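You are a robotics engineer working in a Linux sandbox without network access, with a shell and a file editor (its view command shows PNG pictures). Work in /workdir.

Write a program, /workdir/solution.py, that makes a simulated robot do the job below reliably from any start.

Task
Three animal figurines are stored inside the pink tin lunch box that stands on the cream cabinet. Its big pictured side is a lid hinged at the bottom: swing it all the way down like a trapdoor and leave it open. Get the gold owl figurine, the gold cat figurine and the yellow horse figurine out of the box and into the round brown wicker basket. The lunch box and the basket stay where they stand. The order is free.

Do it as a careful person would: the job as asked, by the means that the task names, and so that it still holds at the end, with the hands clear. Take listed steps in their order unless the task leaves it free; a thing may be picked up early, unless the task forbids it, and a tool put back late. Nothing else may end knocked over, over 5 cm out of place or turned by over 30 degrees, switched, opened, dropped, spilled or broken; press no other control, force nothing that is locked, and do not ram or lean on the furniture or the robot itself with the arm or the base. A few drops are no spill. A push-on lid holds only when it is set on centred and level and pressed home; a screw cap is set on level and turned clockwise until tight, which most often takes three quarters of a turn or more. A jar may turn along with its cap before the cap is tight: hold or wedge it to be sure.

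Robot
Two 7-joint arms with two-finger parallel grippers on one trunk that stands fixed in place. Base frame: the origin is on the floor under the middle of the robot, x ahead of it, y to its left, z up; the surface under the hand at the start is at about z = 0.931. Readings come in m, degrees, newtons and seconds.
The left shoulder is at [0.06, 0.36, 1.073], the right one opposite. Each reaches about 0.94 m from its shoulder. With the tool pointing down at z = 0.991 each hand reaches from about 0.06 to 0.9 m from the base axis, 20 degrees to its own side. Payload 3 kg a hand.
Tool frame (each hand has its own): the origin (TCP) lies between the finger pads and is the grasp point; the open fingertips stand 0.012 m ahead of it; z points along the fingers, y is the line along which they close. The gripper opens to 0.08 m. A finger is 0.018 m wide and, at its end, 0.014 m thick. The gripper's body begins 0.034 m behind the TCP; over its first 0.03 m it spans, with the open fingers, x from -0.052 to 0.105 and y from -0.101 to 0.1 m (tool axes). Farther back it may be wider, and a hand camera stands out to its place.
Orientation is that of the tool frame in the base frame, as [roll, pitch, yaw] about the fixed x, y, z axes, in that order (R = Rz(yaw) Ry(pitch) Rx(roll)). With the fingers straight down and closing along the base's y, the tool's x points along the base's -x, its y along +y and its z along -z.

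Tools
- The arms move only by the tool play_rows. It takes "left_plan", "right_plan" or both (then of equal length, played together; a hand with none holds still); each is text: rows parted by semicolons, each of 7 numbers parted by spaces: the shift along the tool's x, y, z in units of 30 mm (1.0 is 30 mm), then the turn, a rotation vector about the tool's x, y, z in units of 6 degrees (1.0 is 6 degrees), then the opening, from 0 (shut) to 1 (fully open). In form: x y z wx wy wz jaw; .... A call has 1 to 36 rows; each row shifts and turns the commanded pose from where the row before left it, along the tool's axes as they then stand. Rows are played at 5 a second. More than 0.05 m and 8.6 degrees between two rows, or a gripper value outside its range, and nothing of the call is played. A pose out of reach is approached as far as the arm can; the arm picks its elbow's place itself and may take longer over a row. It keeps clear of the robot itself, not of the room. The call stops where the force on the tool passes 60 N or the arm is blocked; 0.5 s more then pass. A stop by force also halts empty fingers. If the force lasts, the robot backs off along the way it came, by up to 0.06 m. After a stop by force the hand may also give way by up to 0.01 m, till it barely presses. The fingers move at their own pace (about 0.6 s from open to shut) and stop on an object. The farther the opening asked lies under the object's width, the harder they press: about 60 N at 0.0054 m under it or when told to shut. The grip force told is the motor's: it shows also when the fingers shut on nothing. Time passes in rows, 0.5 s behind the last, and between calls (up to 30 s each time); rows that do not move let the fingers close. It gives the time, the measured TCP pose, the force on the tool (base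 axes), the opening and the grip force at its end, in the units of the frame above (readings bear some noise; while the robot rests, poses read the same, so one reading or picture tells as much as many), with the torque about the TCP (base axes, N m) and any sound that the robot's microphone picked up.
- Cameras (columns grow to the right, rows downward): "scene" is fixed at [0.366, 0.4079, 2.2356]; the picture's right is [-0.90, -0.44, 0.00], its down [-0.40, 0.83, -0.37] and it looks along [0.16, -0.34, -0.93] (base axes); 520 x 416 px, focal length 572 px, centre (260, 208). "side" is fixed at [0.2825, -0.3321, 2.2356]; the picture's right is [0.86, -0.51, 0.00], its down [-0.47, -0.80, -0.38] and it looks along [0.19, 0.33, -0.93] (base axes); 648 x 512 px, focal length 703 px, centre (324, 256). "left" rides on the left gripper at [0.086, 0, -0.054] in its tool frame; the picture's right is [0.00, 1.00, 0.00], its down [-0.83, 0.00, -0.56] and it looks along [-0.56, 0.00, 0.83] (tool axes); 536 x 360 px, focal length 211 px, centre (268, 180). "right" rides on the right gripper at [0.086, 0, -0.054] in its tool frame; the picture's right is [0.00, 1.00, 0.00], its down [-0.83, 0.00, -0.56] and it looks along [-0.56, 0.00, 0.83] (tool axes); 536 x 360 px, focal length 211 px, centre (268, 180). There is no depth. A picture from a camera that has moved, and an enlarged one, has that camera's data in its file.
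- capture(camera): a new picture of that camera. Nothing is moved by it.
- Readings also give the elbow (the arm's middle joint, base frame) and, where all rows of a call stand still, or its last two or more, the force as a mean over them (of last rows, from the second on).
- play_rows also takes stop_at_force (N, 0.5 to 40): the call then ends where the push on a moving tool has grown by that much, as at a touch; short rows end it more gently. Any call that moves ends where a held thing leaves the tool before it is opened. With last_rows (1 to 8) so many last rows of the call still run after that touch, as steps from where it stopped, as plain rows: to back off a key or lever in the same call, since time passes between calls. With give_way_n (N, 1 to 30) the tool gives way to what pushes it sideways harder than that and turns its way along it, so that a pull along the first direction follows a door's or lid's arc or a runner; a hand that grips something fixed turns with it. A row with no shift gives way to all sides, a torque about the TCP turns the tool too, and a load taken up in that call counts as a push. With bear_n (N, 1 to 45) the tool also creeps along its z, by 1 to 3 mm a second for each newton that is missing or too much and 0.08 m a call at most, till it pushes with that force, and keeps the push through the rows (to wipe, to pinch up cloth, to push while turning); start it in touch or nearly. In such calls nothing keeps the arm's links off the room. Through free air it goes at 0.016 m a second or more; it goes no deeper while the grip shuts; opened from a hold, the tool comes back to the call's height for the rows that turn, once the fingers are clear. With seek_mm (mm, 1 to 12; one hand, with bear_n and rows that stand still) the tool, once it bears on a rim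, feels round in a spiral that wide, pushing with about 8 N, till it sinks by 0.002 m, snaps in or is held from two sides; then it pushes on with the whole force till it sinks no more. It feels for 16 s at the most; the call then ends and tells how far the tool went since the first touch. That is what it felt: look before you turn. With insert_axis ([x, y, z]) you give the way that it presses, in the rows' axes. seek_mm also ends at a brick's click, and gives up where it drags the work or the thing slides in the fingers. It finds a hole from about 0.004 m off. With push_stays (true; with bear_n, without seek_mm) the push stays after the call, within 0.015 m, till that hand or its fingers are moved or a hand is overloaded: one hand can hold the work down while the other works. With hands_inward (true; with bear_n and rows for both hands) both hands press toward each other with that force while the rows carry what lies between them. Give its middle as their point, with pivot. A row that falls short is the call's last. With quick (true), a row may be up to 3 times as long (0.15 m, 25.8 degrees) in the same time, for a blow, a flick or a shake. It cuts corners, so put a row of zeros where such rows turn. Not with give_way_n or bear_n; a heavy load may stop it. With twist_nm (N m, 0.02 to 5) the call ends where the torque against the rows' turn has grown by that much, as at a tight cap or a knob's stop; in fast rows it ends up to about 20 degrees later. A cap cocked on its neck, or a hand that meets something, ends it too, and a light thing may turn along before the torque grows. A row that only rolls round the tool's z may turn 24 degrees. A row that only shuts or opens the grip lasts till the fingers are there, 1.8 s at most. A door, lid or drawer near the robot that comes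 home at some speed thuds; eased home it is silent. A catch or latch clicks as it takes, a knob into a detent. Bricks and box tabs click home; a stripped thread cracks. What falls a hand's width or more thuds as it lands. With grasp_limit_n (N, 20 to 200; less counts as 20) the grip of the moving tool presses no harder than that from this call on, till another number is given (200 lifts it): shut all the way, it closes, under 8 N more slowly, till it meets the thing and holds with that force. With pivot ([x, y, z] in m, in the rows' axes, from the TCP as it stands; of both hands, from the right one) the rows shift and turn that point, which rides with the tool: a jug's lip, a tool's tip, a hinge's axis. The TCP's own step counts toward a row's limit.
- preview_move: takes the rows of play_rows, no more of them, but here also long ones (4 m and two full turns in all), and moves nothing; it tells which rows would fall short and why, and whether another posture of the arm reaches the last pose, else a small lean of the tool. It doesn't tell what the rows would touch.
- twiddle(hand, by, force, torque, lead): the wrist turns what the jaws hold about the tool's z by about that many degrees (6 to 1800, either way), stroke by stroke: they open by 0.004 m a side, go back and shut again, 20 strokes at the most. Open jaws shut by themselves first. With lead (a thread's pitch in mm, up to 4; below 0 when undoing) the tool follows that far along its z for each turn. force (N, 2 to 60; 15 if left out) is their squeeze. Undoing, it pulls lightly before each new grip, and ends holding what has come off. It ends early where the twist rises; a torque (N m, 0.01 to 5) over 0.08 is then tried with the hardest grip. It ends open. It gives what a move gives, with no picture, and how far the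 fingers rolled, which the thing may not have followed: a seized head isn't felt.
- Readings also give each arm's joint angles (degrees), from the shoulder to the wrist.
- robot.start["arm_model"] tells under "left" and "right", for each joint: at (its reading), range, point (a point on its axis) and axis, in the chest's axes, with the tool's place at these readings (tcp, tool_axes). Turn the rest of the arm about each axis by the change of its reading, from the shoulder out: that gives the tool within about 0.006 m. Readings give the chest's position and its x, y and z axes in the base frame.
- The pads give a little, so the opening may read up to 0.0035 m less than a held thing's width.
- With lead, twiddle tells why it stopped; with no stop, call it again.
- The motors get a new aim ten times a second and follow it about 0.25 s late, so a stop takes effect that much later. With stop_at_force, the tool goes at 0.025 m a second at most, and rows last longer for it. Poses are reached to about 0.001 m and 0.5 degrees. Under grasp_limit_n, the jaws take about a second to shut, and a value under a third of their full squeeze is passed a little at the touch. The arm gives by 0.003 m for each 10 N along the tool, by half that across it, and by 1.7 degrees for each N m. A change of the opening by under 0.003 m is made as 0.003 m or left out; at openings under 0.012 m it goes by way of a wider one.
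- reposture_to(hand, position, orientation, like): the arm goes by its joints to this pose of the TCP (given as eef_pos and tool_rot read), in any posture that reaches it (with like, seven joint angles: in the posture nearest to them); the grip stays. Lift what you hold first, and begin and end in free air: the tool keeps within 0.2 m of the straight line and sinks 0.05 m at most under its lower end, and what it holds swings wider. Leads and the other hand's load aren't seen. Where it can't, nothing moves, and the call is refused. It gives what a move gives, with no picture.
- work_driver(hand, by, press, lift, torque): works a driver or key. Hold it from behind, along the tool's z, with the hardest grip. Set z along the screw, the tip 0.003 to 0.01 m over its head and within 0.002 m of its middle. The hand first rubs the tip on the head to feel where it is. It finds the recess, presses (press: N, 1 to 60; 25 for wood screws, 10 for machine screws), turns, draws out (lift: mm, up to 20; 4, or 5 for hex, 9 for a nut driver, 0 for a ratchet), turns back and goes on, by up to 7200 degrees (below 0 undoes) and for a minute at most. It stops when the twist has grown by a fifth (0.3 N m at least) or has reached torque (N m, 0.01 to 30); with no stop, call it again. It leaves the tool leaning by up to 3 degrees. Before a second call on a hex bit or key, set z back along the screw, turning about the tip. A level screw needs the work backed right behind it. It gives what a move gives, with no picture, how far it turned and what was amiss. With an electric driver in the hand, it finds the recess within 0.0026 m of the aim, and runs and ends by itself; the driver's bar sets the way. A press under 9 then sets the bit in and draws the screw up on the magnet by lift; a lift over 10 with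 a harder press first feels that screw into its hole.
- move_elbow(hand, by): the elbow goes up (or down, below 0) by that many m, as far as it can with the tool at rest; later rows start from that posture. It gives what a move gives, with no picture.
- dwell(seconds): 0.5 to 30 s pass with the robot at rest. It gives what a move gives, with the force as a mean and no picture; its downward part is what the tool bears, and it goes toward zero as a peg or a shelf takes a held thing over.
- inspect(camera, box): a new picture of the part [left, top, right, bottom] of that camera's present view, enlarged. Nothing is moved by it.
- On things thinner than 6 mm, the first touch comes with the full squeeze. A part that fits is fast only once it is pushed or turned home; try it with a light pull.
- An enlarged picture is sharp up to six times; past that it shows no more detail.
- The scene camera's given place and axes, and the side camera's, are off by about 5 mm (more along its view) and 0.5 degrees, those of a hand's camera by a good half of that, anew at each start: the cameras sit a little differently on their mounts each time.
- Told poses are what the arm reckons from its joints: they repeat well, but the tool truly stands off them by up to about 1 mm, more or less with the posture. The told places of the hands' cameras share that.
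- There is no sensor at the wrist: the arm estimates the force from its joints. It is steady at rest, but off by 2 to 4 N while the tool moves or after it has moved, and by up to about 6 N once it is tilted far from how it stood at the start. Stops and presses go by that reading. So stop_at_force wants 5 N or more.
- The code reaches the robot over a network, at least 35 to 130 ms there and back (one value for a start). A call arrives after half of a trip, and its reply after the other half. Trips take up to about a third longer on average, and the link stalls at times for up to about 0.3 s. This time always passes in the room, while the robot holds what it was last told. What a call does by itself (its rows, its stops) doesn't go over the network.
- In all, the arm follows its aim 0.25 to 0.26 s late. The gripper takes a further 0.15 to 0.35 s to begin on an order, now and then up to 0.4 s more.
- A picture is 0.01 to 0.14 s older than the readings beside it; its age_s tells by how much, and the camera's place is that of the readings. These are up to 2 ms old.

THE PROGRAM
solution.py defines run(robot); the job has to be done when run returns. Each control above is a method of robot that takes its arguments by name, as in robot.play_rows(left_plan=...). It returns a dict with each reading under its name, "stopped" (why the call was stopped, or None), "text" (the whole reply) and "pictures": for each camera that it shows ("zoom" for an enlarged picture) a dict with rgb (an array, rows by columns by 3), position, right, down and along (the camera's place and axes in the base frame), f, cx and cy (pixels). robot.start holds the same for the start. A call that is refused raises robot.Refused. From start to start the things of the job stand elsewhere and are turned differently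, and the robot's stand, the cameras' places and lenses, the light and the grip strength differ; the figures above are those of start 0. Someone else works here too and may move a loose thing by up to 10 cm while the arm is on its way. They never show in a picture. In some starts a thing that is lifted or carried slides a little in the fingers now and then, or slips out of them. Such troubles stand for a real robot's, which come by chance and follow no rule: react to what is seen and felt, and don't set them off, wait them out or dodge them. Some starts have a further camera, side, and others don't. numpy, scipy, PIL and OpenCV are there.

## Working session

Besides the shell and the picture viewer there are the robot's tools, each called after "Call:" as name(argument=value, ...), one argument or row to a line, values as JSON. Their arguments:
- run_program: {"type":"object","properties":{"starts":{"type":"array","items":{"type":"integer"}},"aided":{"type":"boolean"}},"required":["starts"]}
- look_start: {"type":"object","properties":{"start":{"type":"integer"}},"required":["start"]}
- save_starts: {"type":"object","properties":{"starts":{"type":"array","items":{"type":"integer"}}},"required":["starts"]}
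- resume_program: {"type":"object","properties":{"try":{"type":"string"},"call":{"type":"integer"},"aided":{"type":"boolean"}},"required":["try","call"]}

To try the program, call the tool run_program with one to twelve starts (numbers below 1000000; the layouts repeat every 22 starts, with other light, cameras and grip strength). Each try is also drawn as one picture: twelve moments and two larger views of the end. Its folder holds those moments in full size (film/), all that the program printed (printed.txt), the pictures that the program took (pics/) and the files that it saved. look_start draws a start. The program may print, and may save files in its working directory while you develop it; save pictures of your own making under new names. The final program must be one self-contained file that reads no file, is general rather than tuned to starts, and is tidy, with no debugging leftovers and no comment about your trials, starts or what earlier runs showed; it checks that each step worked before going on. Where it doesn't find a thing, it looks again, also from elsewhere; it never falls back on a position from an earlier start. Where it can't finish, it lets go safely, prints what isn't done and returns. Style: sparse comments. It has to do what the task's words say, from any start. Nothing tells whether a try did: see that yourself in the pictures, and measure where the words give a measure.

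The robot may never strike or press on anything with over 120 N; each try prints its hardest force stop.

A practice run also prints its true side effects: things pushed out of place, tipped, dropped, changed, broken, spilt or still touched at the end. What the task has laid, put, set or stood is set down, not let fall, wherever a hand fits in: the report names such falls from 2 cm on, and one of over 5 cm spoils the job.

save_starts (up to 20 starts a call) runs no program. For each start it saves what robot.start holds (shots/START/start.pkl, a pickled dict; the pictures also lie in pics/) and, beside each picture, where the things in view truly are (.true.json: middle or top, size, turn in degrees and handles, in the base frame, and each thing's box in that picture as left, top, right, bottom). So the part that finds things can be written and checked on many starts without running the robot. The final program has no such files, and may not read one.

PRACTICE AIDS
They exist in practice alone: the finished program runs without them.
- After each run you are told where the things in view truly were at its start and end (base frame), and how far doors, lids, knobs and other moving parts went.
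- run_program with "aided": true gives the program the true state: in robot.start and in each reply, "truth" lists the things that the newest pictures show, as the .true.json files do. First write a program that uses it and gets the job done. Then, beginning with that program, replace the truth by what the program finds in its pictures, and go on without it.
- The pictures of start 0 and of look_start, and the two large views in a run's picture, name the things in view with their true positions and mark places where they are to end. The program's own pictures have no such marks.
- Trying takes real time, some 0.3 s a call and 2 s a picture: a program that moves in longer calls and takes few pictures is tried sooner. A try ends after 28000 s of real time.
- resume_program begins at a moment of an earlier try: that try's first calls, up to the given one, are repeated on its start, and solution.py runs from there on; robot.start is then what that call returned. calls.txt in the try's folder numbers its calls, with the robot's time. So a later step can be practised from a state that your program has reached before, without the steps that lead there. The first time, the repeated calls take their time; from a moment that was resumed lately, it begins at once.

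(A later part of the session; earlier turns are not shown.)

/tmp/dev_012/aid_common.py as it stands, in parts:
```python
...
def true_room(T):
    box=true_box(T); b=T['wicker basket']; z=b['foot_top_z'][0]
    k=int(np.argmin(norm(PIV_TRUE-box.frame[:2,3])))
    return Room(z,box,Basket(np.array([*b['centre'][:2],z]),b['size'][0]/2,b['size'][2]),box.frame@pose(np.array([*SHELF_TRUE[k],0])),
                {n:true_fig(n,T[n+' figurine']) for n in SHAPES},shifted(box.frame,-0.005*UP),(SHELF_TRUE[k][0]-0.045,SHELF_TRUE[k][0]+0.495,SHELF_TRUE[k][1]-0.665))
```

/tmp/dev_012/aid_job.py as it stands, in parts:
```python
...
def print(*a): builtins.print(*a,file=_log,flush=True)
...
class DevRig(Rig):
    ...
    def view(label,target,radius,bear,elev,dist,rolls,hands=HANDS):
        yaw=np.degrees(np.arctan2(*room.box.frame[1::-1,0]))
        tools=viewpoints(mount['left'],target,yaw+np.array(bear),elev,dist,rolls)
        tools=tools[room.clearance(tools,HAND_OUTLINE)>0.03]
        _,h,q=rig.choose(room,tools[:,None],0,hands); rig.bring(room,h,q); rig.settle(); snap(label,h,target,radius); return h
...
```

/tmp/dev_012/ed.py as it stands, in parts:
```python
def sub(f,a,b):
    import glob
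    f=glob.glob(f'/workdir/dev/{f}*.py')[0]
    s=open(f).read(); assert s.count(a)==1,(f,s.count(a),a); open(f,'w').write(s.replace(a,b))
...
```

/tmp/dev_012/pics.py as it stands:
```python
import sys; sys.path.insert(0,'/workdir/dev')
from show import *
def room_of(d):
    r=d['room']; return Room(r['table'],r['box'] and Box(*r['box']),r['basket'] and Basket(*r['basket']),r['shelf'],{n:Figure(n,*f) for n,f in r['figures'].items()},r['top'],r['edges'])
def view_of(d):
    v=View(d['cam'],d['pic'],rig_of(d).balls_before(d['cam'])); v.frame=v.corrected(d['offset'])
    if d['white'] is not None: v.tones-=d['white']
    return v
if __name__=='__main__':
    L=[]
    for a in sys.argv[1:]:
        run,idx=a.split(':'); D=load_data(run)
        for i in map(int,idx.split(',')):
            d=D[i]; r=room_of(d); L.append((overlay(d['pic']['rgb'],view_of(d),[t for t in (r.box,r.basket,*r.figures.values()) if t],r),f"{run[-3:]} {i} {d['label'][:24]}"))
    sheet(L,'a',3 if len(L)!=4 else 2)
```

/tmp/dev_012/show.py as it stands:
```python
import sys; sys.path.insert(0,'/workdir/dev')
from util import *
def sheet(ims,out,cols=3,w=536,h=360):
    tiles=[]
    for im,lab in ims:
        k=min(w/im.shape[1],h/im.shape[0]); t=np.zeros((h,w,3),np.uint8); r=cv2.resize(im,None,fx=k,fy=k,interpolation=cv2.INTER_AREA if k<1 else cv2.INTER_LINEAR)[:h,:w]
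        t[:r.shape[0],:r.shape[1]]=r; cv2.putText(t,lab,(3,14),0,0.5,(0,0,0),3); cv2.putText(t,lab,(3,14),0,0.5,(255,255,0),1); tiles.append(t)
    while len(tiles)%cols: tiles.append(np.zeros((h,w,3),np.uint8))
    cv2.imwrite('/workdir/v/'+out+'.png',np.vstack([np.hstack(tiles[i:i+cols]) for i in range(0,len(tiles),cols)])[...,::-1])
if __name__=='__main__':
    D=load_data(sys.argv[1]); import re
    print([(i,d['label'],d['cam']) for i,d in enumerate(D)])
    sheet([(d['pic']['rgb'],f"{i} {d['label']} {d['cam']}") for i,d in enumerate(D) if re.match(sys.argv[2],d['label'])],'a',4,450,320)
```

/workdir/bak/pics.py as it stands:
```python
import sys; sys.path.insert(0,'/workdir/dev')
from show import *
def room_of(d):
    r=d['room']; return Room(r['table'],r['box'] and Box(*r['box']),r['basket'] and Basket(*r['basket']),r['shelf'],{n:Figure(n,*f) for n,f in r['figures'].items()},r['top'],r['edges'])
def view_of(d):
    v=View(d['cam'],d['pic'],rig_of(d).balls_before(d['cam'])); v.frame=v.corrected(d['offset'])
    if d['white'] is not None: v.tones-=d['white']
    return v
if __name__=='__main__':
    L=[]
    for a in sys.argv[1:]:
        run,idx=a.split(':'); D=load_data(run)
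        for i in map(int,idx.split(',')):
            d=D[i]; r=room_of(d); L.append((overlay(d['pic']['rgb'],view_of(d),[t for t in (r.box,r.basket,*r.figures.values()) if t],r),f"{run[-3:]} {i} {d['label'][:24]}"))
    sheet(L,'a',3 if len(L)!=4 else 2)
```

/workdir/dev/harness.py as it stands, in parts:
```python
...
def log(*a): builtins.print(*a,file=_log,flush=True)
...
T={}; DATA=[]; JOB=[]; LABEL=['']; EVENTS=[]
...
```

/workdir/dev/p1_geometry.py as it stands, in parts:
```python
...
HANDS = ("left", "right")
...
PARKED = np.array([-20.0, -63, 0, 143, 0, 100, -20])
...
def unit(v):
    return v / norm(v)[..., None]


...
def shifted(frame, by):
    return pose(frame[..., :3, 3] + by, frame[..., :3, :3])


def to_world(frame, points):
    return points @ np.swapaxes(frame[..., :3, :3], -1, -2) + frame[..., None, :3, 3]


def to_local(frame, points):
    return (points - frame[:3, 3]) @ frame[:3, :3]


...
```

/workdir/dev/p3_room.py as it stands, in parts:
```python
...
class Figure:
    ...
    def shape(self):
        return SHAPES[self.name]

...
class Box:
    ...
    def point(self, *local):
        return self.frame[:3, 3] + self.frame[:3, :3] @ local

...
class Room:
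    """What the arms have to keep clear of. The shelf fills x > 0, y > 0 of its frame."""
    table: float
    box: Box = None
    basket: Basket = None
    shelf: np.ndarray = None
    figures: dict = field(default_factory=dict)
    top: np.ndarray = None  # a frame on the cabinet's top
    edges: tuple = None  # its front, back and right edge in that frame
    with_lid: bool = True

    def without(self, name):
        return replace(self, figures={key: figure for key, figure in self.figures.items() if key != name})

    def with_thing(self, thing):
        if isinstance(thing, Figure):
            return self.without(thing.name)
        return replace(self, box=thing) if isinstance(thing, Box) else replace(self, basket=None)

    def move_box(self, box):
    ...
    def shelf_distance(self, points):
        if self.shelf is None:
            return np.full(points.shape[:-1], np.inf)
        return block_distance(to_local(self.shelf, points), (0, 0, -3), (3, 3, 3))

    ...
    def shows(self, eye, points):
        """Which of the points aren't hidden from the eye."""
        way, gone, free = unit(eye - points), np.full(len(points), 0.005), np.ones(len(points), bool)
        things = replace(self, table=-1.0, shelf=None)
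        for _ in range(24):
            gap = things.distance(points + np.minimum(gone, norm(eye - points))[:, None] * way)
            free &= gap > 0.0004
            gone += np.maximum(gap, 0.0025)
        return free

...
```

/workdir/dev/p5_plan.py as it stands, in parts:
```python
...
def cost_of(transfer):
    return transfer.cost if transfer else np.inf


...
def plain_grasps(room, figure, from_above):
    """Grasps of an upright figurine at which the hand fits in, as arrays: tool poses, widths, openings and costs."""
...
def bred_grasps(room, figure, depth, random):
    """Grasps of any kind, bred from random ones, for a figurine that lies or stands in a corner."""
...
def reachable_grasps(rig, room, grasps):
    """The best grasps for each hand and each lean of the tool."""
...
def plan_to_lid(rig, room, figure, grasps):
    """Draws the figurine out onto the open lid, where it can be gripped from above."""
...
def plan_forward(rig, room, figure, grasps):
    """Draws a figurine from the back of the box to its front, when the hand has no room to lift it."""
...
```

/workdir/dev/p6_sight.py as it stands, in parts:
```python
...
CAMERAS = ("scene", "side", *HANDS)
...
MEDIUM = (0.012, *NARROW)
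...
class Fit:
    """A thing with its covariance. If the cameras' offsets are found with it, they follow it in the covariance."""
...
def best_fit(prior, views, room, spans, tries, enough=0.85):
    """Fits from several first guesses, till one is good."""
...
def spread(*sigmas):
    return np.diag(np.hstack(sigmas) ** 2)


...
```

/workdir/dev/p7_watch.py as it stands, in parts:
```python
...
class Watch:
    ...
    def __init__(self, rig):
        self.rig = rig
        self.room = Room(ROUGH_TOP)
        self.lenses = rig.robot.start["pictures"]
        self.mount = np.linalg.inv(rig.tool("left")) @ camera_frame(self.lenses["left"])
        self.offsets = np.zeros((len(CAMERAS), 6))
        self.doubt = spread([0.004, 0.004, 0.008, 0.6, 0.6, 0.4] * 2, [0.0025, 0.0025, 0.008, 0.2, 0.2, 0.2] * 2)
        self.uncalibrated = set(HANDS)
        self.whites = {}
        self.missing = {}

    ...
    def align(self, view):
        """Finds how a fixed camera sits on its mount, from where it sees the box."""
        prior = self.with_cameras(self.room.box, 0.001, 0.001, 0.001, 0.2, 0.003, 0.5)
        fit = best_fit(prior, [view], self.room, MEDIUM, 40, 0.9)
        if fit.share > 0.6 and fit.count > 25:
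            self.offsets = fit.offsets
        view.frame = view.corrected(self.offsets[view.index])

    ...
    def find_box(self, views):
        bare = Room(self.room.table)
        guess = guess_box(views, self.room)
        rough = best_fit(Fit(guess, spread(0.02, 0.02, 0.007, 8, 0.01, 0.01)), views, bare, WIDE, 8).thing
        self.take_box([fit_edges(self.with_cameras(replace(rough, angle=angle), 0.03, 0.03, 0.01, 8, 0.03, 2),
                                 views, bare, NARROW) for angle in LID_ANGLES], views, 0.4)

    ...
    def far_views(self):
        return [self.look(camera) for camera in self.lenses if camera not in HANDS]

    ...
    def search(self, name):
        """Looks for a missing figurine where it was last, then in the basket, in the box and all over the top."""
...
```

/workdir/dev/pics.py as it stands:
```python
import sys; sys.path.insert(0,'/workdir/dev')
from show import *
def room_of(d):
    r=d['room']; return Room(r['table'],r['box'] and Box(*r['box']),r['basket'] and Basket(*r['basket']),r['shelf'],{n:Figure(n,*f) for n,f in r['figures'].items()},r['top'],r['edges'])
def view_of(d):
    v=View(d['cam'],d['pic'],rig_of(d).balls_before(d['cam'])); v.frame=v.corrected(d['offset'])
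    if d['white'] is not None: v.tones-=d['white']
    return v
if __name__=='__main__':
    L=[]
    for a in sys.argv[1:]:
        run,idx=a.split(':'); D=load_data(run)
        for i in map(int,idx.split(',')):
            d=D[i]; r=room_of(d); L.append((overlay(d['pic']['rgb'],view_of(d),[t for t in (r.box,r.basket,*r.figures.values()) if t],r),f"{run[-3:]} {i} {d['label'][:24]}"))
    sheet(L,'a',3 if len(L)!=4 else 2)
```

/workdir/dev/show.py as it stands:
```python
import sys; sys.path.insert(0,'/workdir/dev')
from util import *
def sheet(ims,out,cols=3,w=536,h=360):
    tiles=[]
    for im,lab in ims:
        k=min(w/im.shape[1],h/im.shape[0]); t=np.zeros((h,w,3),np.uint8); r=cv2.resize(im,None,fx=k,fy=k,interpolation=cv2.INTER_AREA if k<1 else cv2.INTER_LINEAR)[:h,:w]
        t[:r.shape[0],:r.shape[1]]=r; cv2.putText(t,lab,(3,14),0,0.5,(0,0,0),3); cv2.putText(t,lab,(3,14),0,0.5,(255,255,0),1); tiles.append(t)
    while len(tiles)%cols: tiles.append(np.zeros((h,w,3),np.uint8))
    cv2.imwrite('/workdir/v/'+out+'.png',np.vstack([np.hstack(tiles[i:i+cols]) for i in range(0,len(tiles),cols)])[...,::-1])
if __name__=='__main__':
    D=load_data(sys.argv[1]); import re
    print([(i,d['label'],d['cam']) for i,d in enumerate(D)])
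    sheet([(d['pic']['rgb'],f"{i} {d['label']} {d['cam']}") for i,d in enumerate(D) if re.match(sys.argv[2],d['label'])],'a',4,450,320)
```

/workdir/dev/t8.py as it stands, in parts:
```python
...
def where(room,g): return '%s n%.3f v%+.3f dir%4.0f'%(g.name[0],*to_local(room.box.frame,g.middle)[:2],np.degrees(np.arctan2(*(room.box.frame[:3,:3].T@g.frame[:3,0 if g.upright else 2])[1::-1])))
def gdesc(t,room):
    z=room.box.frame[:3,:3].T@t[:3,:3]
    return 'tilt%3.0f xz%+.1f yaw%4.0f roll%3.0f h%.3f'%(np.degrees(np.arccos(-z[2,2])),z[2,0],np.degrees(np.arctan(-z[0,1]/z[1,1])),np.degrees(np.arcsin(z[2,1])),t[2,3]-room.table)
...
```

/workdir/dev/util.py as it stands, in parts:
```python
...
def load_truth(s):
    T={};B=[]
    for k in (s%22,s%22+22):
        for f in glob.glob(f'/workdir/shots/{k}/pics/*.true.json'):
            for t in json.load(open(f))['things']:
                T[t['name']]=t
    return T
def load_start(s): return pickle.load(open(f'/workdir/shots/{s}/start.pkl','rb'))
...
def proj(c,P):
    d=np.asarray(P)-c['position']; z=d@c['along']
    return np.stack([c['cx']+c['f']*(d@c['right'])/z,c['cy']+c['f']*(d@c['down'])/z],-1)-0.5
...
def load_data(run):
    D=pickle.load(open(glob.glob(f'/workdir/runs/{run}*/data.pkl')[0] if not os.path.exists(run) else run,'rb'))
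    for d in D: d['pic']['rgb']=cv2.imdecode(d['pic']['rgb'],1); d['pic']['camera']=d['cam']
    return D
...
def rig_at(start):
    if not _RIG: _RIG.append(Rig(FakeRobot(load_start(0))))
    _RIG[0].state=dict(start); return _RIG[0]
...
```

```bash
cd /workdir && export OMP_NUM_THREADS=1 && python dev/pics.py 031_start135:9,60,61,74 && sed -n 200,290p dev/p6_sight.py
```

```text
def votes(views, maps, points):
    """What the views' maps say of the points, summed; a view that doesn't show a point says nothing."""
    return sum(sample(shade * view.free, view.project(points)) for view, shade in zip(views, maps))


def summits(scores, count):
    tops = np.flatnonzero(scores == ndimage.maximum_filter(scores, 7))
    return zip(*np.unravel_index(tops[np.argsort(-scores.flat[tops])[:count]], scores.shape))


def guess_box(views, room):
    """The place where a block of the box's size looks pink from all sides."""
    floor = lattice(pose(room.table * UP), np.arange(0.2, 1.2, 0.01), np.arange(-0.8, 0.8, 0.01))
    maps = [pink(view) for view in views]
    column = sum(votes(views, maps, floor + height * UP) for height in (0.01, 0.05, 0.13, 0.17))
    patch = lattice(np.eye(4), *[np.arange(-14, 15) * 0.01] * 2)
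    yaws = np.arange(-70, 71, 5)
    depth = (Box.BACK + 0.01) / 2
    stamps = [1 + ramp(block_distance(patch @ turn(UP, yaw), (-depth, -Box.HALF, -1), (depth, Box.HALF, 1)),
                       0.005, -0.005) for yaw in yaws]
    scores = np.array([cv2.filter2D(column, -1, stamp / stamp.sum()) for stamp in stamps])
    if room.box:
        scores[:, norm(floor - room.box.point(depth, 0, 0)) > 0.16] = -99
    k, i, j = next(summits(scores, 1))
    frame = pose(floor[i, j] + Box.HINGE * UP - depth * heading(yaws[k]), turn(UP, yaws[k]))
    return replace(room.box, frame=frame) if room.box else Box(frame, 1.0, 8)


def guess_baskets(views, room):
    """Places on the top where a tub of the basket's size looks brown from all sides, and what is round it doesn't."""
    floor = lattice(pose(room.table * UP), np.arange(0.1, 1.2, 0.01), np.arange(-0.9, 0.9, 0.01))
    maps = [brown(view) for view in views]
    column = sum(votes(views, maps, floor + height * UP) for height in (0.04, 0.07, 0.095))
    radius = norm(lattice(np.eye(4), *[np.arange(-12, 13) * 0.01] * 2))
    inner, outer = radius < 0.075, (radius > 0.085) & (radius < 0.125)
    scores = cv2.filter2D(column, -1, inner / inner.sum() - 0.8 * outer / outer.sum())
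    scores[(room.inland(floor) < 0) | (room.shelf_distance(floor) < 0.04) | (room.box.distance(floor) < 0.04)] = -99
    return [Basket(floor[i, j], 0.081, 0.097) for i, j in summits(scores, 3)]


def find_shelf(views, frame):
    """The near corner of the dark shelf beside the box, as a frame that is square with the box's."""
    floor = lattice(frame, np.arange(-0.6, 0.2, 0.005), np.arange(0.08, 0.55, 0.005))
    seen = np.array([votes([view], [ramp(view.tones @ (1, -3, 0), -0.6, -1)], floor) for view in views])
    dark = np.where(seen.min(0) < 0, seen.min(0), seen.max(0))
    stamp = np.zeros((41, 41))
    stamp[14:, 14:] = -1 / (27 ** 2 - 21 ** 2)
    stamp[20:, 20:] = 1 / 21 ** 2
    scores = cv2.filter2D(dark, -1, stamp, borderType=cv2.BORDER_CONSTANT)
    spot = next(summits(scores, 1))
    return pose(floor[spot], frame[:3, :3]) @ pose((-0.012, -0.006, 0)) if scores[spot] > 1 else None


def find_top(views, frame):
    """The front, back and right edges of the cabinet's top, in the box's frame."""
    steps = np.arange(-0.9, 0.6, 0.005)
    floor, profiles = lattice(frame, steps, steps), np.zeros((3, len(steps)))
    for view in views:
        pixels = view.project(floor)
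        tones, free = sample(view.tones, pixels), (sample(view.free, pixels) > 0.99) & (steps < 0.2)
        cream = free & (norm(tones / (0.5, 0.1, 0.1)) < 1)
        for profile, (axis, way) in zip(profiles, ((0, -1), (0, 1), (1, -1))):
            step = np.minimum(norm((np.roll(tones, -2 * way, axis) - tones) * (1, 3, 3)), 0.15) ** 2
            inside = cream & np.roll(cream, 4 * way, axis)
            profile += (step * inside * np.roll(free, -2 * way, axis)).sum(1 - axis)
    beyond = [steps < -0.1, steps > Box.BACK - 0.01, steps < -0.2]
    return tuple(steps[np.argmax(profiles * beyond, 1)])


def clues(view, name, room, place):
    """Per pixel: how much it looks like the figurine, and the direction of the edge there (as a doubled angle)."""
    size = view.free.shape[::-1]
    per_mm = view.pixels_per_metre(place) / 1000
    shrink = min(1.3 / per_mm, 1)
    tones = cv2.resize(view.tones, None, fx=shrink, fy=shrink, interpolation=cv2.INTER_AREA)
    per_mm *= shrink
    down, across = np.gradient(tones * np.float32((1, 1.5, 1.5)), axis=(0, 1))
    strength = (across ** 2 + down ** 2).sum(-1)
    edges = np.dstack([(across ** 2 - down ** 2).sum(-1), 2 * (across * down).sum(-1)]) / (strength[..., None] + 0.003)
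    light, red, blue = cv2.split(tones)
    yellow = ramp(blue, -0.25, -0.5)
    green = np.minimum(ramp(red, 0, -0.1), ramp(light, -0.5, -0.8))
    if name == "owl":
        busy = np.uint8(np.clip(np.sqrt(strength) * per_mm * 2000, 0, 255))
        look = np.minimum(ramp(cv2.medianBlur(busy, 2 * int(3 + 4 * per_mm) + 1) / 2000, 0.025, 0.06), -yellow)
    else:
        look = yellow if name == "cat" else np.maximum(yellow, green)
    maps = cv2.resize(np.dstack([look, cv2.GaussianBlur(edges, (0, 0), per_mm)]).astype(np.float32), size)
    free = view.free.copy()
    for other in room.without(name).figures.values():
        for ball in other.balls():
```

View /workdir/v/a.png

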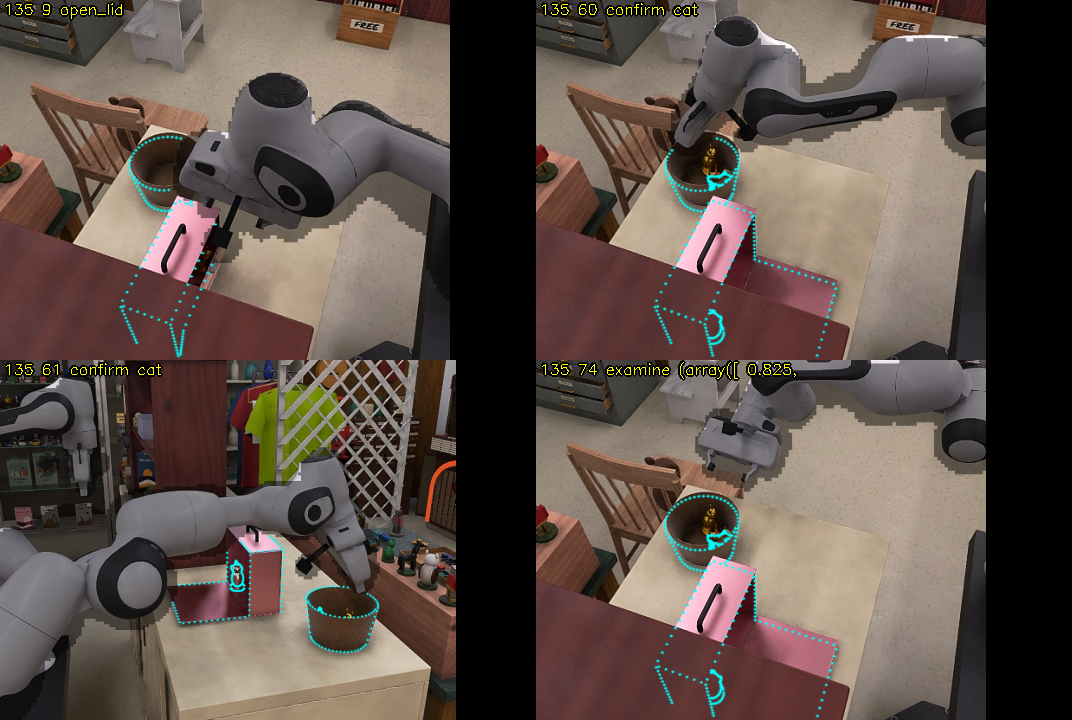

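```bash
cd /workdir/dev && export OMP_NUM_THREADS=1 && cat aid_common.py | head -40; cat > t26.py <<'E'
from show import *
L=[]
for s in range(0,22):
    st=load_start(s); room=true_room(load_truth(s)); p=st['pictures']['scene']; im=np.array(p['rgb']).astype(np.uint8).copy()
    c={k:np.array(v) if isinstance(v,list) else v for k,v in p.items()}
    if to_local(room.shelf,c['position'])[1]<-0.15: continue
    for h,col in((0.8,(255,255,0)),(0.9,(0,255,0)),(1.0,(0,255,255))):
        P=to_world(room.shelf,np.array([(0.3,0,0),(0,0,0),(0,0.3,0)])); P[:,2]=room.table+h
        cv2.polylines(im,[proj(c,P).astype(np.int32)],False,col,1)
    L.append((im,str(s)+' '+str(to_local(room.shelf,c['position']).round(2))))
print(len(L)); sheet(L[:9],'a',3)
E
python t26.py
```

```text
SHELF_TRUE={0:(-.292,.178),1:(-.228,.25),2:(-.128,.25),3:(-.179,.249),4:(-.286,.31),5:(-.134,.251),6:(-.124,.25),7:(-.336,.25),8:(-.291,.185),9:(-.252,.25),10:(-.137,.249),11:(-.357,.248),12:(-.285,.286),13:(-.258,.249),14:(-.287,.221),15:(-.131,.25),16:(-.185,.251),17:(-.29,.312),18:(-.294,.177),19:(-.374,.251),20:(-.253,.249),21:(-.29,.30)}
PIV_TRUE=np.array([[0.733,0.187],[0.706,0.132],[0.592,0.171],[0.634,0.225],[0.778,0.037],[0.548,0.091],[0.603,0.111],[0.845,0.091],[0.716,0.277],[0.723,0.105],[0.585,0.215],[0.85,0.191],[0.773,0.083],[0.675,0.255],[0.778,0.08],[0.628,0.129],[0.663,0.125],[0.781,0.131],[0.699,0.279],[0.766,-0.334],[0.663,0.189],[0.723,0.061]])
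def true_fig(n,t):
    sc=t['size'][2]/{'owl':0.084,'cat':0.0905,'horse':0.0765}[n]
    R=turn(UP,t['yaw']-90.0)
    p=np.array(t['centre']); p[2]=t['foot_top_z'][0]
    if n=='horse': p-=R[:,0]*0.008*sc
    return Figure(n,pose(p,R),sc)
def true_box(T):
    l=T['lunch box lid']; p=np.array(l['pivot']); ax=np.array(l['axis'])
    return Box(aim(p,UP,np.cross(UP,ax)),(T['lunch box']['foot_top_z'][1]-T['lunch box']['foot_top_z'][0])/0.2055 if 'lunch box' in T else 1.0,l['now'])
def true_room(T):
    box=true_box(T); b=T['wicker basket']; z=b['foot_top_z'][0]
    k=int(np.argmin(norm(PIV_TRUE-box.frame[:2,3])))
    return Room(z,box,Basket(np.array([*b['centre'][:2],z]),b['size'][0]/2,b['size'][2]),box.frame@pose(np.array([*SHELF_TRUE[k],0])),
                {n:true_fig(n,T[n+' figurine']) for n in SHAPES},shifted(box.frame,-0.005*UP),(SHELF_TRUE[k][0]-0.045,SHELF_TRUE[k][0]+0.495,SHELF_TRUE[k][1]-0.665))
4
```

View /workdir/v/a.png

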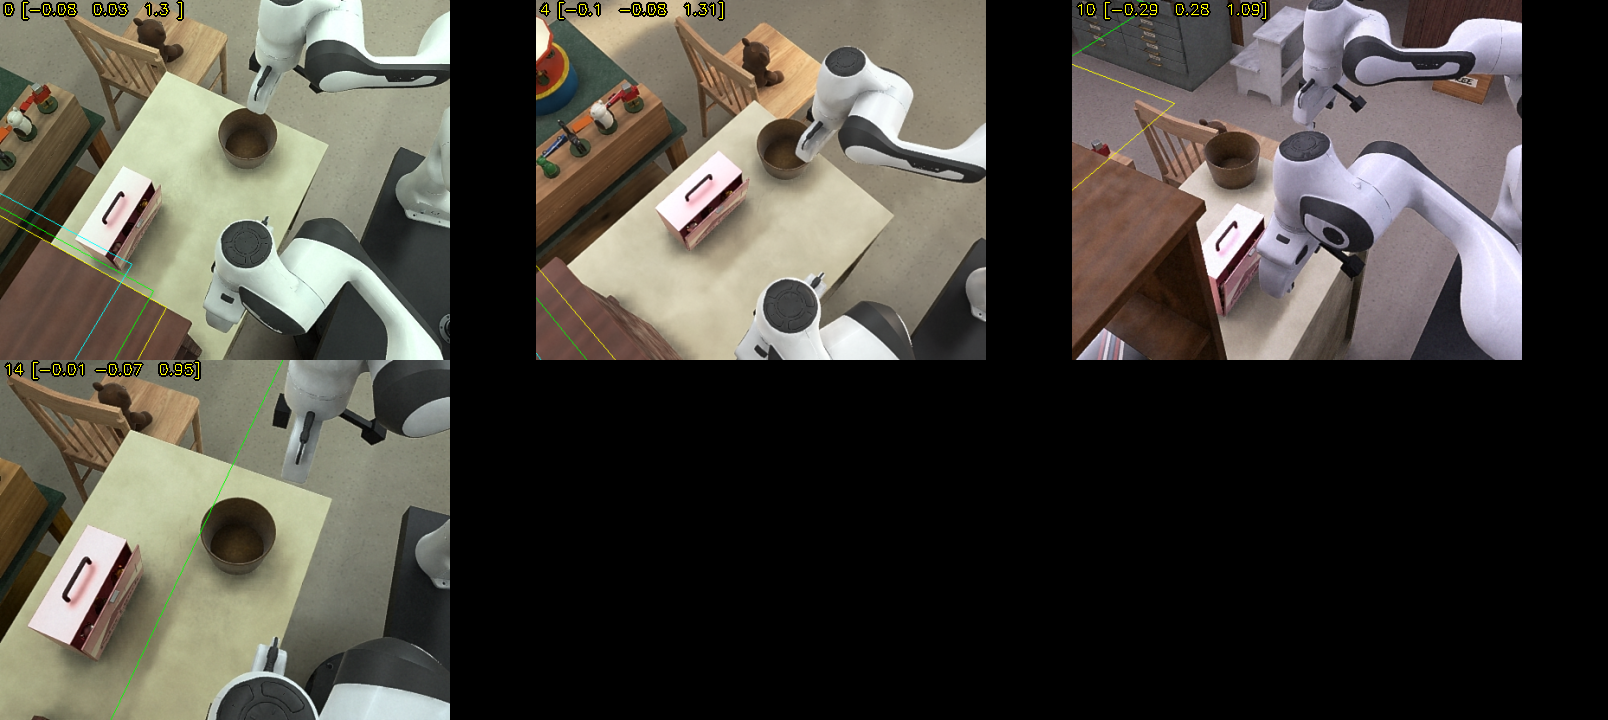

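```bash
cd /workdir/dev && export OMP_NUM_THREADS=1 && cat > t26.py <<'E'
from pics import *
rays=[]
def add(c,room,px):
    k=c['rgb'].shape[0]/360; u,v=np.array(px)*k
    d=np.array(c['along'])+(u-c['cx'])/c['f']*np.array(c['right'])+(v-c['cy'])/c['f']*np.array(c['down'])
    e=to_local(room.shelf,np.array(c['position'])); rays.append((e,unit(room.shelf[:3,:3].T@d)))
for s,px in((0,(191,322)),(10,(133,203))): add(load_start(s)['pictures']['scene'],true_room(load_truth(s)),px)
add(load_data('031_start135')[9]['pic'],true_room(load_truth(3)),(313,329))
for h in (0.6,0.65,0.7,0.75):
    print(h,[(e+d*(h-e[2])/d[2])[:2].round(3) for e,d in rays])
E
python t26.py; cat ed.py; sed -n 290,414p p6_sight.py
```

```text
0.6 [array([-0.007, -0.011]), array([ 0.025, -0.038]), array([-0.005, -0.03 ])]
0.65 [array([-0.012, -0.008]), array([-0.007, -0.006]), array([-0.002, -0.009])]
0.7 [array([-0.018, -0.005]), array([-0.039,  0.027]), array([0.001, 0.012])]
0.75 [array([-0.023, -0.002]), array([-0.071,  0.06 ]), array([0.004, 0.033])]
def sub(f,a,b):
    import glob
    f=glob.glob(f'/workdir/dev/{f}*.py')[0]
    s=open(f).read(); assert s.count(a)==1,(f,s.count(a),a); open(f,'w').write(s.replace(a,b))
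def block(f,a,b,new):
    import glob
    f=glob.glob(f'/workdir/dev/{f}*.py')[0]
    s=open(f).read(); i=s.index(a); j=s.index(b,i+1) if b else len(s); open(f,'w').write(s[:i]+new+s[j:])
        for ball in other.balls():
            radius = (ball[3] + 0.001) * view.pixels_per_metre(ball[:3])
            cv2.circle(free, view.project(ball[:3]).clip(-9999, 9999).astype(int), int(radius), 0, -1)
    return maps * free[..., None]


def likeness(figure, views, maps, shifts, room=None):
    """How well the figurine, at each of the shifts, agrees with the views."""
    total, count = np.zeros(len(shifts)), 0
    for view, seen in zip(views, maps):
        strokes, shown = figure.outline(view.eye)
        strokes = strokes[visible_strokes(figure, view, room) if room else shown]
        if len(strokes) < 20:
            continue
        ends = view.project(strokes)
        x, y = unit(ends[:, 1] - ends[:, 0]).T
        outward = np.column_stack([-y, x]) * np.maximum(0.0025 * view.pixels_per_metre(figure.middle), 2)
        pixels = view.project(strokes[:, 0] + shifts[:, None])
        on, inside, outside = (sample(seen, pixels + way * outward) for way in (0, -1, 1.5))
        core = sample(seen, view.project(figure.balls()[12:, :3] + shifts[:, None]))[..., 0].mean(1)
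        total += (on[..., 1] * (y * y - x * x) - on[..., 2] * 2 * x * y
                  + 0.2 * (inside[..., 0] - outside[..., 0]) + 0.15 * core[:, None]).sum(1)
        count += len(strokes)
    return total / (count + 15)


def stances(name, scale, upright):
    """The figurine standing or lying in all directions, on the level 0 and with its middle over the origin."""
    def laid(axes):
        figure = Figure(name, pose(np.zeros(3), axes), scale)
        balls = figure.balls()
        return figure.shifted((*-figure.middle[:2], (balls[:, 3] - balls[:, 2]).max()))

    def lying(roll):
        return min((laid(turn(EY, tilt) @ turn(UP, roll)) for tilt in range(70, 115, 3)), key=lambda f: f.middle[2])

    rolls = range(0, 360, 30 if name == "horse" else 90)
    return [laid(turn(UP, yaw) @ figure.frame[:3, :3])
            for figure in ([laid(np.eye(3))] if upright else map(lying, rolls)) for yaw in range(0, 360, 15)]


def best_shift(figure, views, maps, step):
    shifts = lattice(np.eye(4), *[np.arange(-6, 7) * step] * 2).reshape(-1, 3)
    scores = likeness(figure, views, maps, shifts)
    return scores.max(), figure.shifted(shifts[scores.argmax()])


def settled(figure, room):
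    balls = figure.balls()
    return figure.shifted((room.level(balls[:, :3]) + balls[:, 3] - balls[:, 2]).max() * UP)


def tumble(guess, views, maps, room):
    """Rolls and tilts a figurine at random, in ever smaller steps, and keeps each step that fits the views better."""
    random = np.random.default_rng(4)
    for step in np.geomspace(25, 4, 100):
        figure = settled(guess[1].changed([0, 0, 0, *random.normal(0, step, 3), 0]), room)
        guess = max(guess, best_shift(figure, views, maps, step / 10000), key=SCORE)
    return guess[1]


def variants(figure, views, maps):
    """The figurine at the sizes, heights and turns about its own axis that fit the views best."""
    tried = [Figure(figure.name, shifted(figure.frame @ pose(np.zeros(3), turn(UP, spin)), up * UP), scale)
             for scale, up, spin in product((0.96, 1, 1.04), (-0.002, 0, 0.002), range(0, 360, 15))]
    return sorted((best_shift(one, views, maps, 0.0012) for one in tried), key=SCORE)[-3:]


def refine_figure(figure, views, maps, room, play=0.006):
    """Fits the figurine to the edges near by. Returns its likeness and the figurine."""
    loose = 1 if figure.upright else 4
    covariance = spread(play, play, 0.0007 * loose, loose, loose, 15, 0.012)
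    covariance[3:6, 3:6] += 200 * np.outer(figure.frame[:3, 2], figure.frame[:3, 2])
    figure = fit_edges(Fit(figure, covariance), views, room, (0.004, 0.003, 0.003, 0.002)).thing
    return likeness(figure, views, maps, np.zeros((1, 3)), room.without(figure.name))[0], figure


def colour_heat(upright, views, maps, room, floor):
    """For each place on the floor, how much the space over it has the figurine's colour."""
    heat = 0
    for view, seen in zip(views, maps):
        shown = room.shows(view.eye, floor.reshape(-1, 3) + 0.025 * UP).reshape(floor.shape[:2])
        for height in (0.005, 0.025, 0.042, 0.06) if upright else (0.01, 0.02, 0.03):
            heat += np.maximum(sample(seen[..., 0], view.project(floor + height * UP)), -0.4) * shown
    return cv2.GaussianBlur(heat, (0, 0), 1.9)


def outline_heat(figures, views, maps, floor):
    """For each place on the floor, the best likeness of the figures when they are put there."""
    heat = np.zeros(floor.shape[:2])
    for tile in product([slice(first, first + 19) for first in range(0, len(floor), 19)], repeat=2):
        places = floor[tile].reshape(-1, 3)
        middle = places.mean(0)
        heat[tile].flat = np.max([likeness(f.shifted(middle), views, maps, places - middle) for f in figures], 0)
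    return heat


def find_figure(last, views, room, around, radius):
    """Searches the surfaces round a place. Returns the best likeness and the figurine that has it."""
    name, others = last.name, room.without(last.name)
    maps = [clues(view, name, room, around) for view in views]
    floor = lattice(pose(around), *[np.arange(-radius, radius, 0.004)] * 2)
    floor[..., 2] = room.level(floor)
    taken = (others.distance(floor + 0.025 * UP, floors=False) < 0.007) | (room.inland(floor) < -0.01)
    guesses, varied = [], []
    for upright in (True, False):
        figures = stances(name, last.scale, upright)
        # The owl mirrors what is round it and has no colour to go by.
        heat = (outline_heat(figures[:24:6 if upright else 1], views, maps, floor) if name == "owl" else
                colour_heat(upright, views, maps, others, floor))
        found = [best_shift(figure.shifted(floor[spot]), views, maps, 0.0035)
                 for spot, figure in product(summits(np.where(taken, -99, heat), 4), figures)]
        found = [best_shift(figure, views, maps, 0.002) for _, figure in sorted(found, key=SCORE)[-12:]]
        guesses += sorted(found, key=SCORE)[-3:]
        varied += variants(guesses[-1][1], views, maps)
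    if norm(last.middle - around) < radius:
        guesses.append(best_shift(settled(last, room), views, maps, 0.002))
    score, best = max((refine_figure(figure, views, maps, room) for _, figure in guesses + varied), key=SCORE)
    if score > 0.6 and best.upright:
        return score, best
    askew = max((refine_figure(tumble(guess, views, maps, room), views, maps, room) for guess in guesses[2:]),
                key=SCORE)
    return askew if askew[0] > score + 0.05 else (score, best)
```

```bash
cd /workdir && python - <<'E'
import glob,re
for f in sorted(glob.glob('runs/0[23]*/log.txt')):
    L=[l for l in open(f) if not l.startswith('     ')]
    for i,l in enumerate(L):
        if l.startswith('survey'):
            j=max(k for k in range(i) if L[k].startswith('take_box'))
            al=[re.search(r'share (\S+) n (\d+)',x).groups() for x in L[j:i] if x.startswith('best_fit') and 'Box' in x]
            far=[re.search(r'share (\S+) n (\d+)',x).groups() for k,x in enumerate(L) if x.startswith('refit') and 'Box' in x and any(y.startswith('refit') and 'Box' in y for y in L[k-2:k])]
            if min(float(a) for a,b in al)<0.8 or min(int(b) for a,b in al)<30 or (far and min(float(a) for a,b in far if int(b)>0 or 1)<0.7): print(f[5:18],al,'far checks',[a for a,b in far])
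            break
E
ls runs | wc -l
```

```text
024_start102/ [('0.96', '104'), ('0.96', '79')] far checks ['0.14', '0.25', '0.95', '0.96', '0.95', '0.93', '0.95', '0.97', '0.95', '0.94', '0.94']
029_start115/ [('0.79', '72'), ('0.86', '101')] far checks ['0.82', '0.84', '0.80', '0.77']
031_start135/ [('0.39', '102'), ('0.91', '93')] far checks ['0.58', '0.64', '0.67', '0.54', '0.54', '0.49', '0.46', '0.46', '0.48', '0.46', '0.49', '0.49', '0.44', '0.49', '0.48', '0.46', '0.47', '0.48', '0.72', '0.67', '0.64', '0.54', '0.52', '0.52', '0.50', '0.55', '0.59', '0.55', '0.56', '0.50', '0.54', '0.57', '0.49', '0.53', '0.67', '0.51', '0.67', '0.55', '0.44', '0.54']
137
```

```bash
cd /workdir/dev && cat > /tmp/e.py <<'E'
import sys; sys.path.insert(0,'/workdir/dev')
from ed import *
sub('p3','''        way, gone, free = unit(eye - points), np.full(len(points), 0.005), np.ones(len(points), bool)
''','''        way, gone, lines = unit(eye - points), np.full(len(points), 0.005), np.linspace(points, eye, 30)[1:]
        free = ((self.shelf_distance(lines) > 0) | (lines[..., 2] > self.table + self.SHELF_HEIGHT)).all(0)
''')
sub('p3','''    with_lid: bool = True
''','''    with_lid: bool = True
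    SHELF_HEIGHT = 0.68
''')
sub('p7','''        self.uncalibrated = set(HANDS)
''','''        self.uncalibrated = set(HANDS)
        self.trusted = {camera: True for camera in self.lenses if camera not in HANDS}
''')
sub('p7','''        """Finds how a fixed camera sits on its mount, from where it sees the box."""''',
'''        """Finds how a fixed camera sits on its mount, and whether its sight is clear, from how it sees the box."""''')
sub('p7','''        if fit.share > 0.6 and fit.count > 25:
            self.offsets = fit.offsets
''','''        self.trusted[CAMERAS[view.index]] = fit.share > 0.7 or fit.count <= 25
        if fit.share > 0.6 and fit.count > 25:
            self.offsets = fit.offsets
''')
sub('p7','''for camera in self.lenses if camera not in HANDS]''','''for camera, trusted in self.trusted.items() if trusted]''')
sub('p7','''        bare = Room(self.room.table)
''','''        bare = Room(self.room.table, shelf=self.room.shelf)
''')
E
python /tmp/e.py; export OMP_NUM_THREADS=1; cat > t27.py <<'E'
from pics import *
D=load_data('031_start135')
for i in (9,60,74):
    d=D[i]; r=room_of(d); v=view_of(d)
    f=best_fit(Fit(r.box,block_diag(spread(0.001, 0.001, 0.001, 0.2, 0.003, 0.5),spread([0.004, 0.004, 0.008, 0.6, 0.6, 0.4] * 4)),np.zeros((4,6))),[v],r,MEDIUM,40,0.9)
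    print(i,f.share,f.count)
E
python t27.py
cat > t28.py <<'E'
from t8 import *
rig=rig_at(load_start(0))
for h in HANDS: rig.state[h+'_joint angles']=PARKED
room=true_room(load_truth(21)); room.box.angle=88.2
f=room.figures['cat']; room.figures={'cat':f}
print(where(room,f),room.box.scale,f.scale)
for n,v in ((0.043,-0.075),):
    g=f.shifted((room.box.point(n,v,0)-f.middle)*(1,1,0)); room.figures['cat']=g
    print(where(room,g),len(plain_grasps(room,g,False)[0]))
    for k in range(3):
        G=bred_grasps(room,g,0,rig.random); print(len(G[0]),G[3][:3],len(G[0]) and gdesc(G[0][0],room),G[1][:3])
        R=reachable_grasps(rig,room,G); print(len(R),cost_of(plan_to_lid(rig,room,g,R)),cost_of(plan_forward(rig,room,g,R)))
E
python t28.py; grep -h "cat\|lunch" /workdir/runs/030_start131/*.txt | head; ls /workdir/runs/030_start131 /workdir/runs/030_start131/pics | head -120 | tr '\n' ' '
```

```text
9 0.7692307692307693 26
60 0.8983050847457628 59
74 0.9152542372881356 59
c n0.024 v-0.064 dir 180 0.9635036496350363 1.0165745856353592
c n0.043 v-0.075 dir 180 0
0 [] 0 []
0 inf inf
0 [] 0 []
0 inf inf
0 [] 0 []
0 inf inf
Not done: the cat isn't in the basket (no way found to take the cat).
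/workdir/runs/030_start131: calls.txt film film.png pics printed.txt solution.py  /workdir/runs/030_start131/pics: 000_left.json 000_left.png 000_right.json 000_right.png 000_scene.json 000_scene.png 000_side.json 000_side.png 002_zoom.json 002_zoom.png 003_zoom.json 003_zoom.png 004_zoom.json 004_zoom.png 005_zoom.json 005_zoom.png 011_zoom.json 011_zoom.png 013_zoom.json 013_zoom.png 017_zoom.json 017_zoom.png 018_zoom.json 018_zoom.png 025_zoom.json 025_zoom.png 026_zoom.json 026_zoom.png 027_zoom.json 027_zoom.png 040_zoom.json 040_zoom.png 041_zoom.json 041_zoom.png 046_zoom.json 046_zoom.png 047_zoom.json 047_zoom.png 048_zoom.json 048_zoom.png 049_zoom.json 049_zoom.png 058_zoom.json 058_zoom.png 059_zoom.json 059_zoom.png 060_zoom.json 060_zoom.png 061_zoom.json 061_zoom.png 062_zoom.json 062_zoom.png 063_zoom.json 063_zoom.png 080_zoom.json 080_zoom.png 081_zoom.json 081_zoom.png 082_zoom.json 082_zoom.png 083_zoom.json 083_zoom.png 095_zoom.json 095_zoom.png 096_zoom.json 096_zoom.png 097_zoom.json 097_zoom.png 098_zoom.json 098_zoom.png 109_zoom.json 109_zoom.png 117_zoom.json 117_zoom.png 118_zoom.json 118_zoom.png 120_zoom.json 120_zoom.png 121_zoom.json 121_zoom.png 128_zoom.json 128_zoom.png 129_zoom.json 129_zoom.png 130_zoom.json 130_zoom.png 131_zoom.json 131_zoom.png 147_zoom.json 147_zoom.png 148_zoom.json 148_zoom.png 153_zoom.json 153_zoom.png 154_zoom.json 154_zoom.png 155_zoom.json 155_zoom.png 156_zoom.json 156_zoom.png 170_zoom.json 170_zoom.png 171_zoom.json 171_zoom.png 172_zoom.json 172_zoom.png 173_zoom.json 173_zoom.png 188_zoom.json 188_zoom.png 189_zoom.json 
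```

```bash
cd /workdir && sed -n 110,210p runs/030_start131/calls.txt | cut -c1-150 | grep -v "inspect" | head -80
```

```text
110 180.3 s play_rows
111 181.8 s play_rows
112 184.2 s play_rows
113 186.0 s play_rows
114 186.9 s play_rows
115 188.2 s play_rows
116 189.5 s dwell
117 191.1 s play_rows
118 193.1 s play_rows
119 195.2 s play_rows
120 197.1 s reposture_to
121 198.9 s reposture_to
122 200.1 s dwell
125 202.0 s reposture_to
126 203.5 s reposture_to
127 204.8 s reposture_to
128 206.0 s dwell
133 225.1 s reposture_to
134 226.8 s reposture_to
135 228.4 s reposture_to
136 230.1 s reposture_to
137 231.7 s reposture_to
138 233.1 s reposture_to
139 234.9 s reposture_to
140 236.8 s reposture_to
141 237.9 s reposture_to
142 238.7 s play_rows
143 240.0 s dwell
148 245.2 s play_rows
149 246.7 s play_rows
150 249.1 s play_rows
151 250.9 s play_rows
152 251.8 s play_rows
153 252.8 s play_rows
154 254.6 s play_rows
155 256.4 s play_rows
156 259.5 s play_rows
157 261.1 s play_rows
158 263.2 s play_rows
159 265.0 s play_rows
164 272.2 s reposture_to
165 273.8 s reposture_to
166 275.2 s reposture_to
167 276.7 s reposture_to
168 278.6 s reposture_to
169 280.7 s reposture_to
170 281.6 s play_rows
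171 282.8 s dwell
176 287.6 s play_rows
177 289.2 s play_rows
178 291.4 s play_rows
179 293.5 s play_rows
180 295.1 s play_rows
181 297.1 s play_rows
182 299.1 s play_rows
183 300.4 s dwell
185 301.5 s play_rows
186 306.7 s play_rows
187 308.3 s play_rows
188 310.4 s play_rows
189 312.4 s play_rows
190 314.0 s play_rows
195 318.5 s reposture_to
196 319.8 s dwell
199 321.6 s reposture_to
200 323.1 s reposture_to
201 324.3 s dwell
204 355.1 s reposture_to
205 356.7 s reposture_to
```

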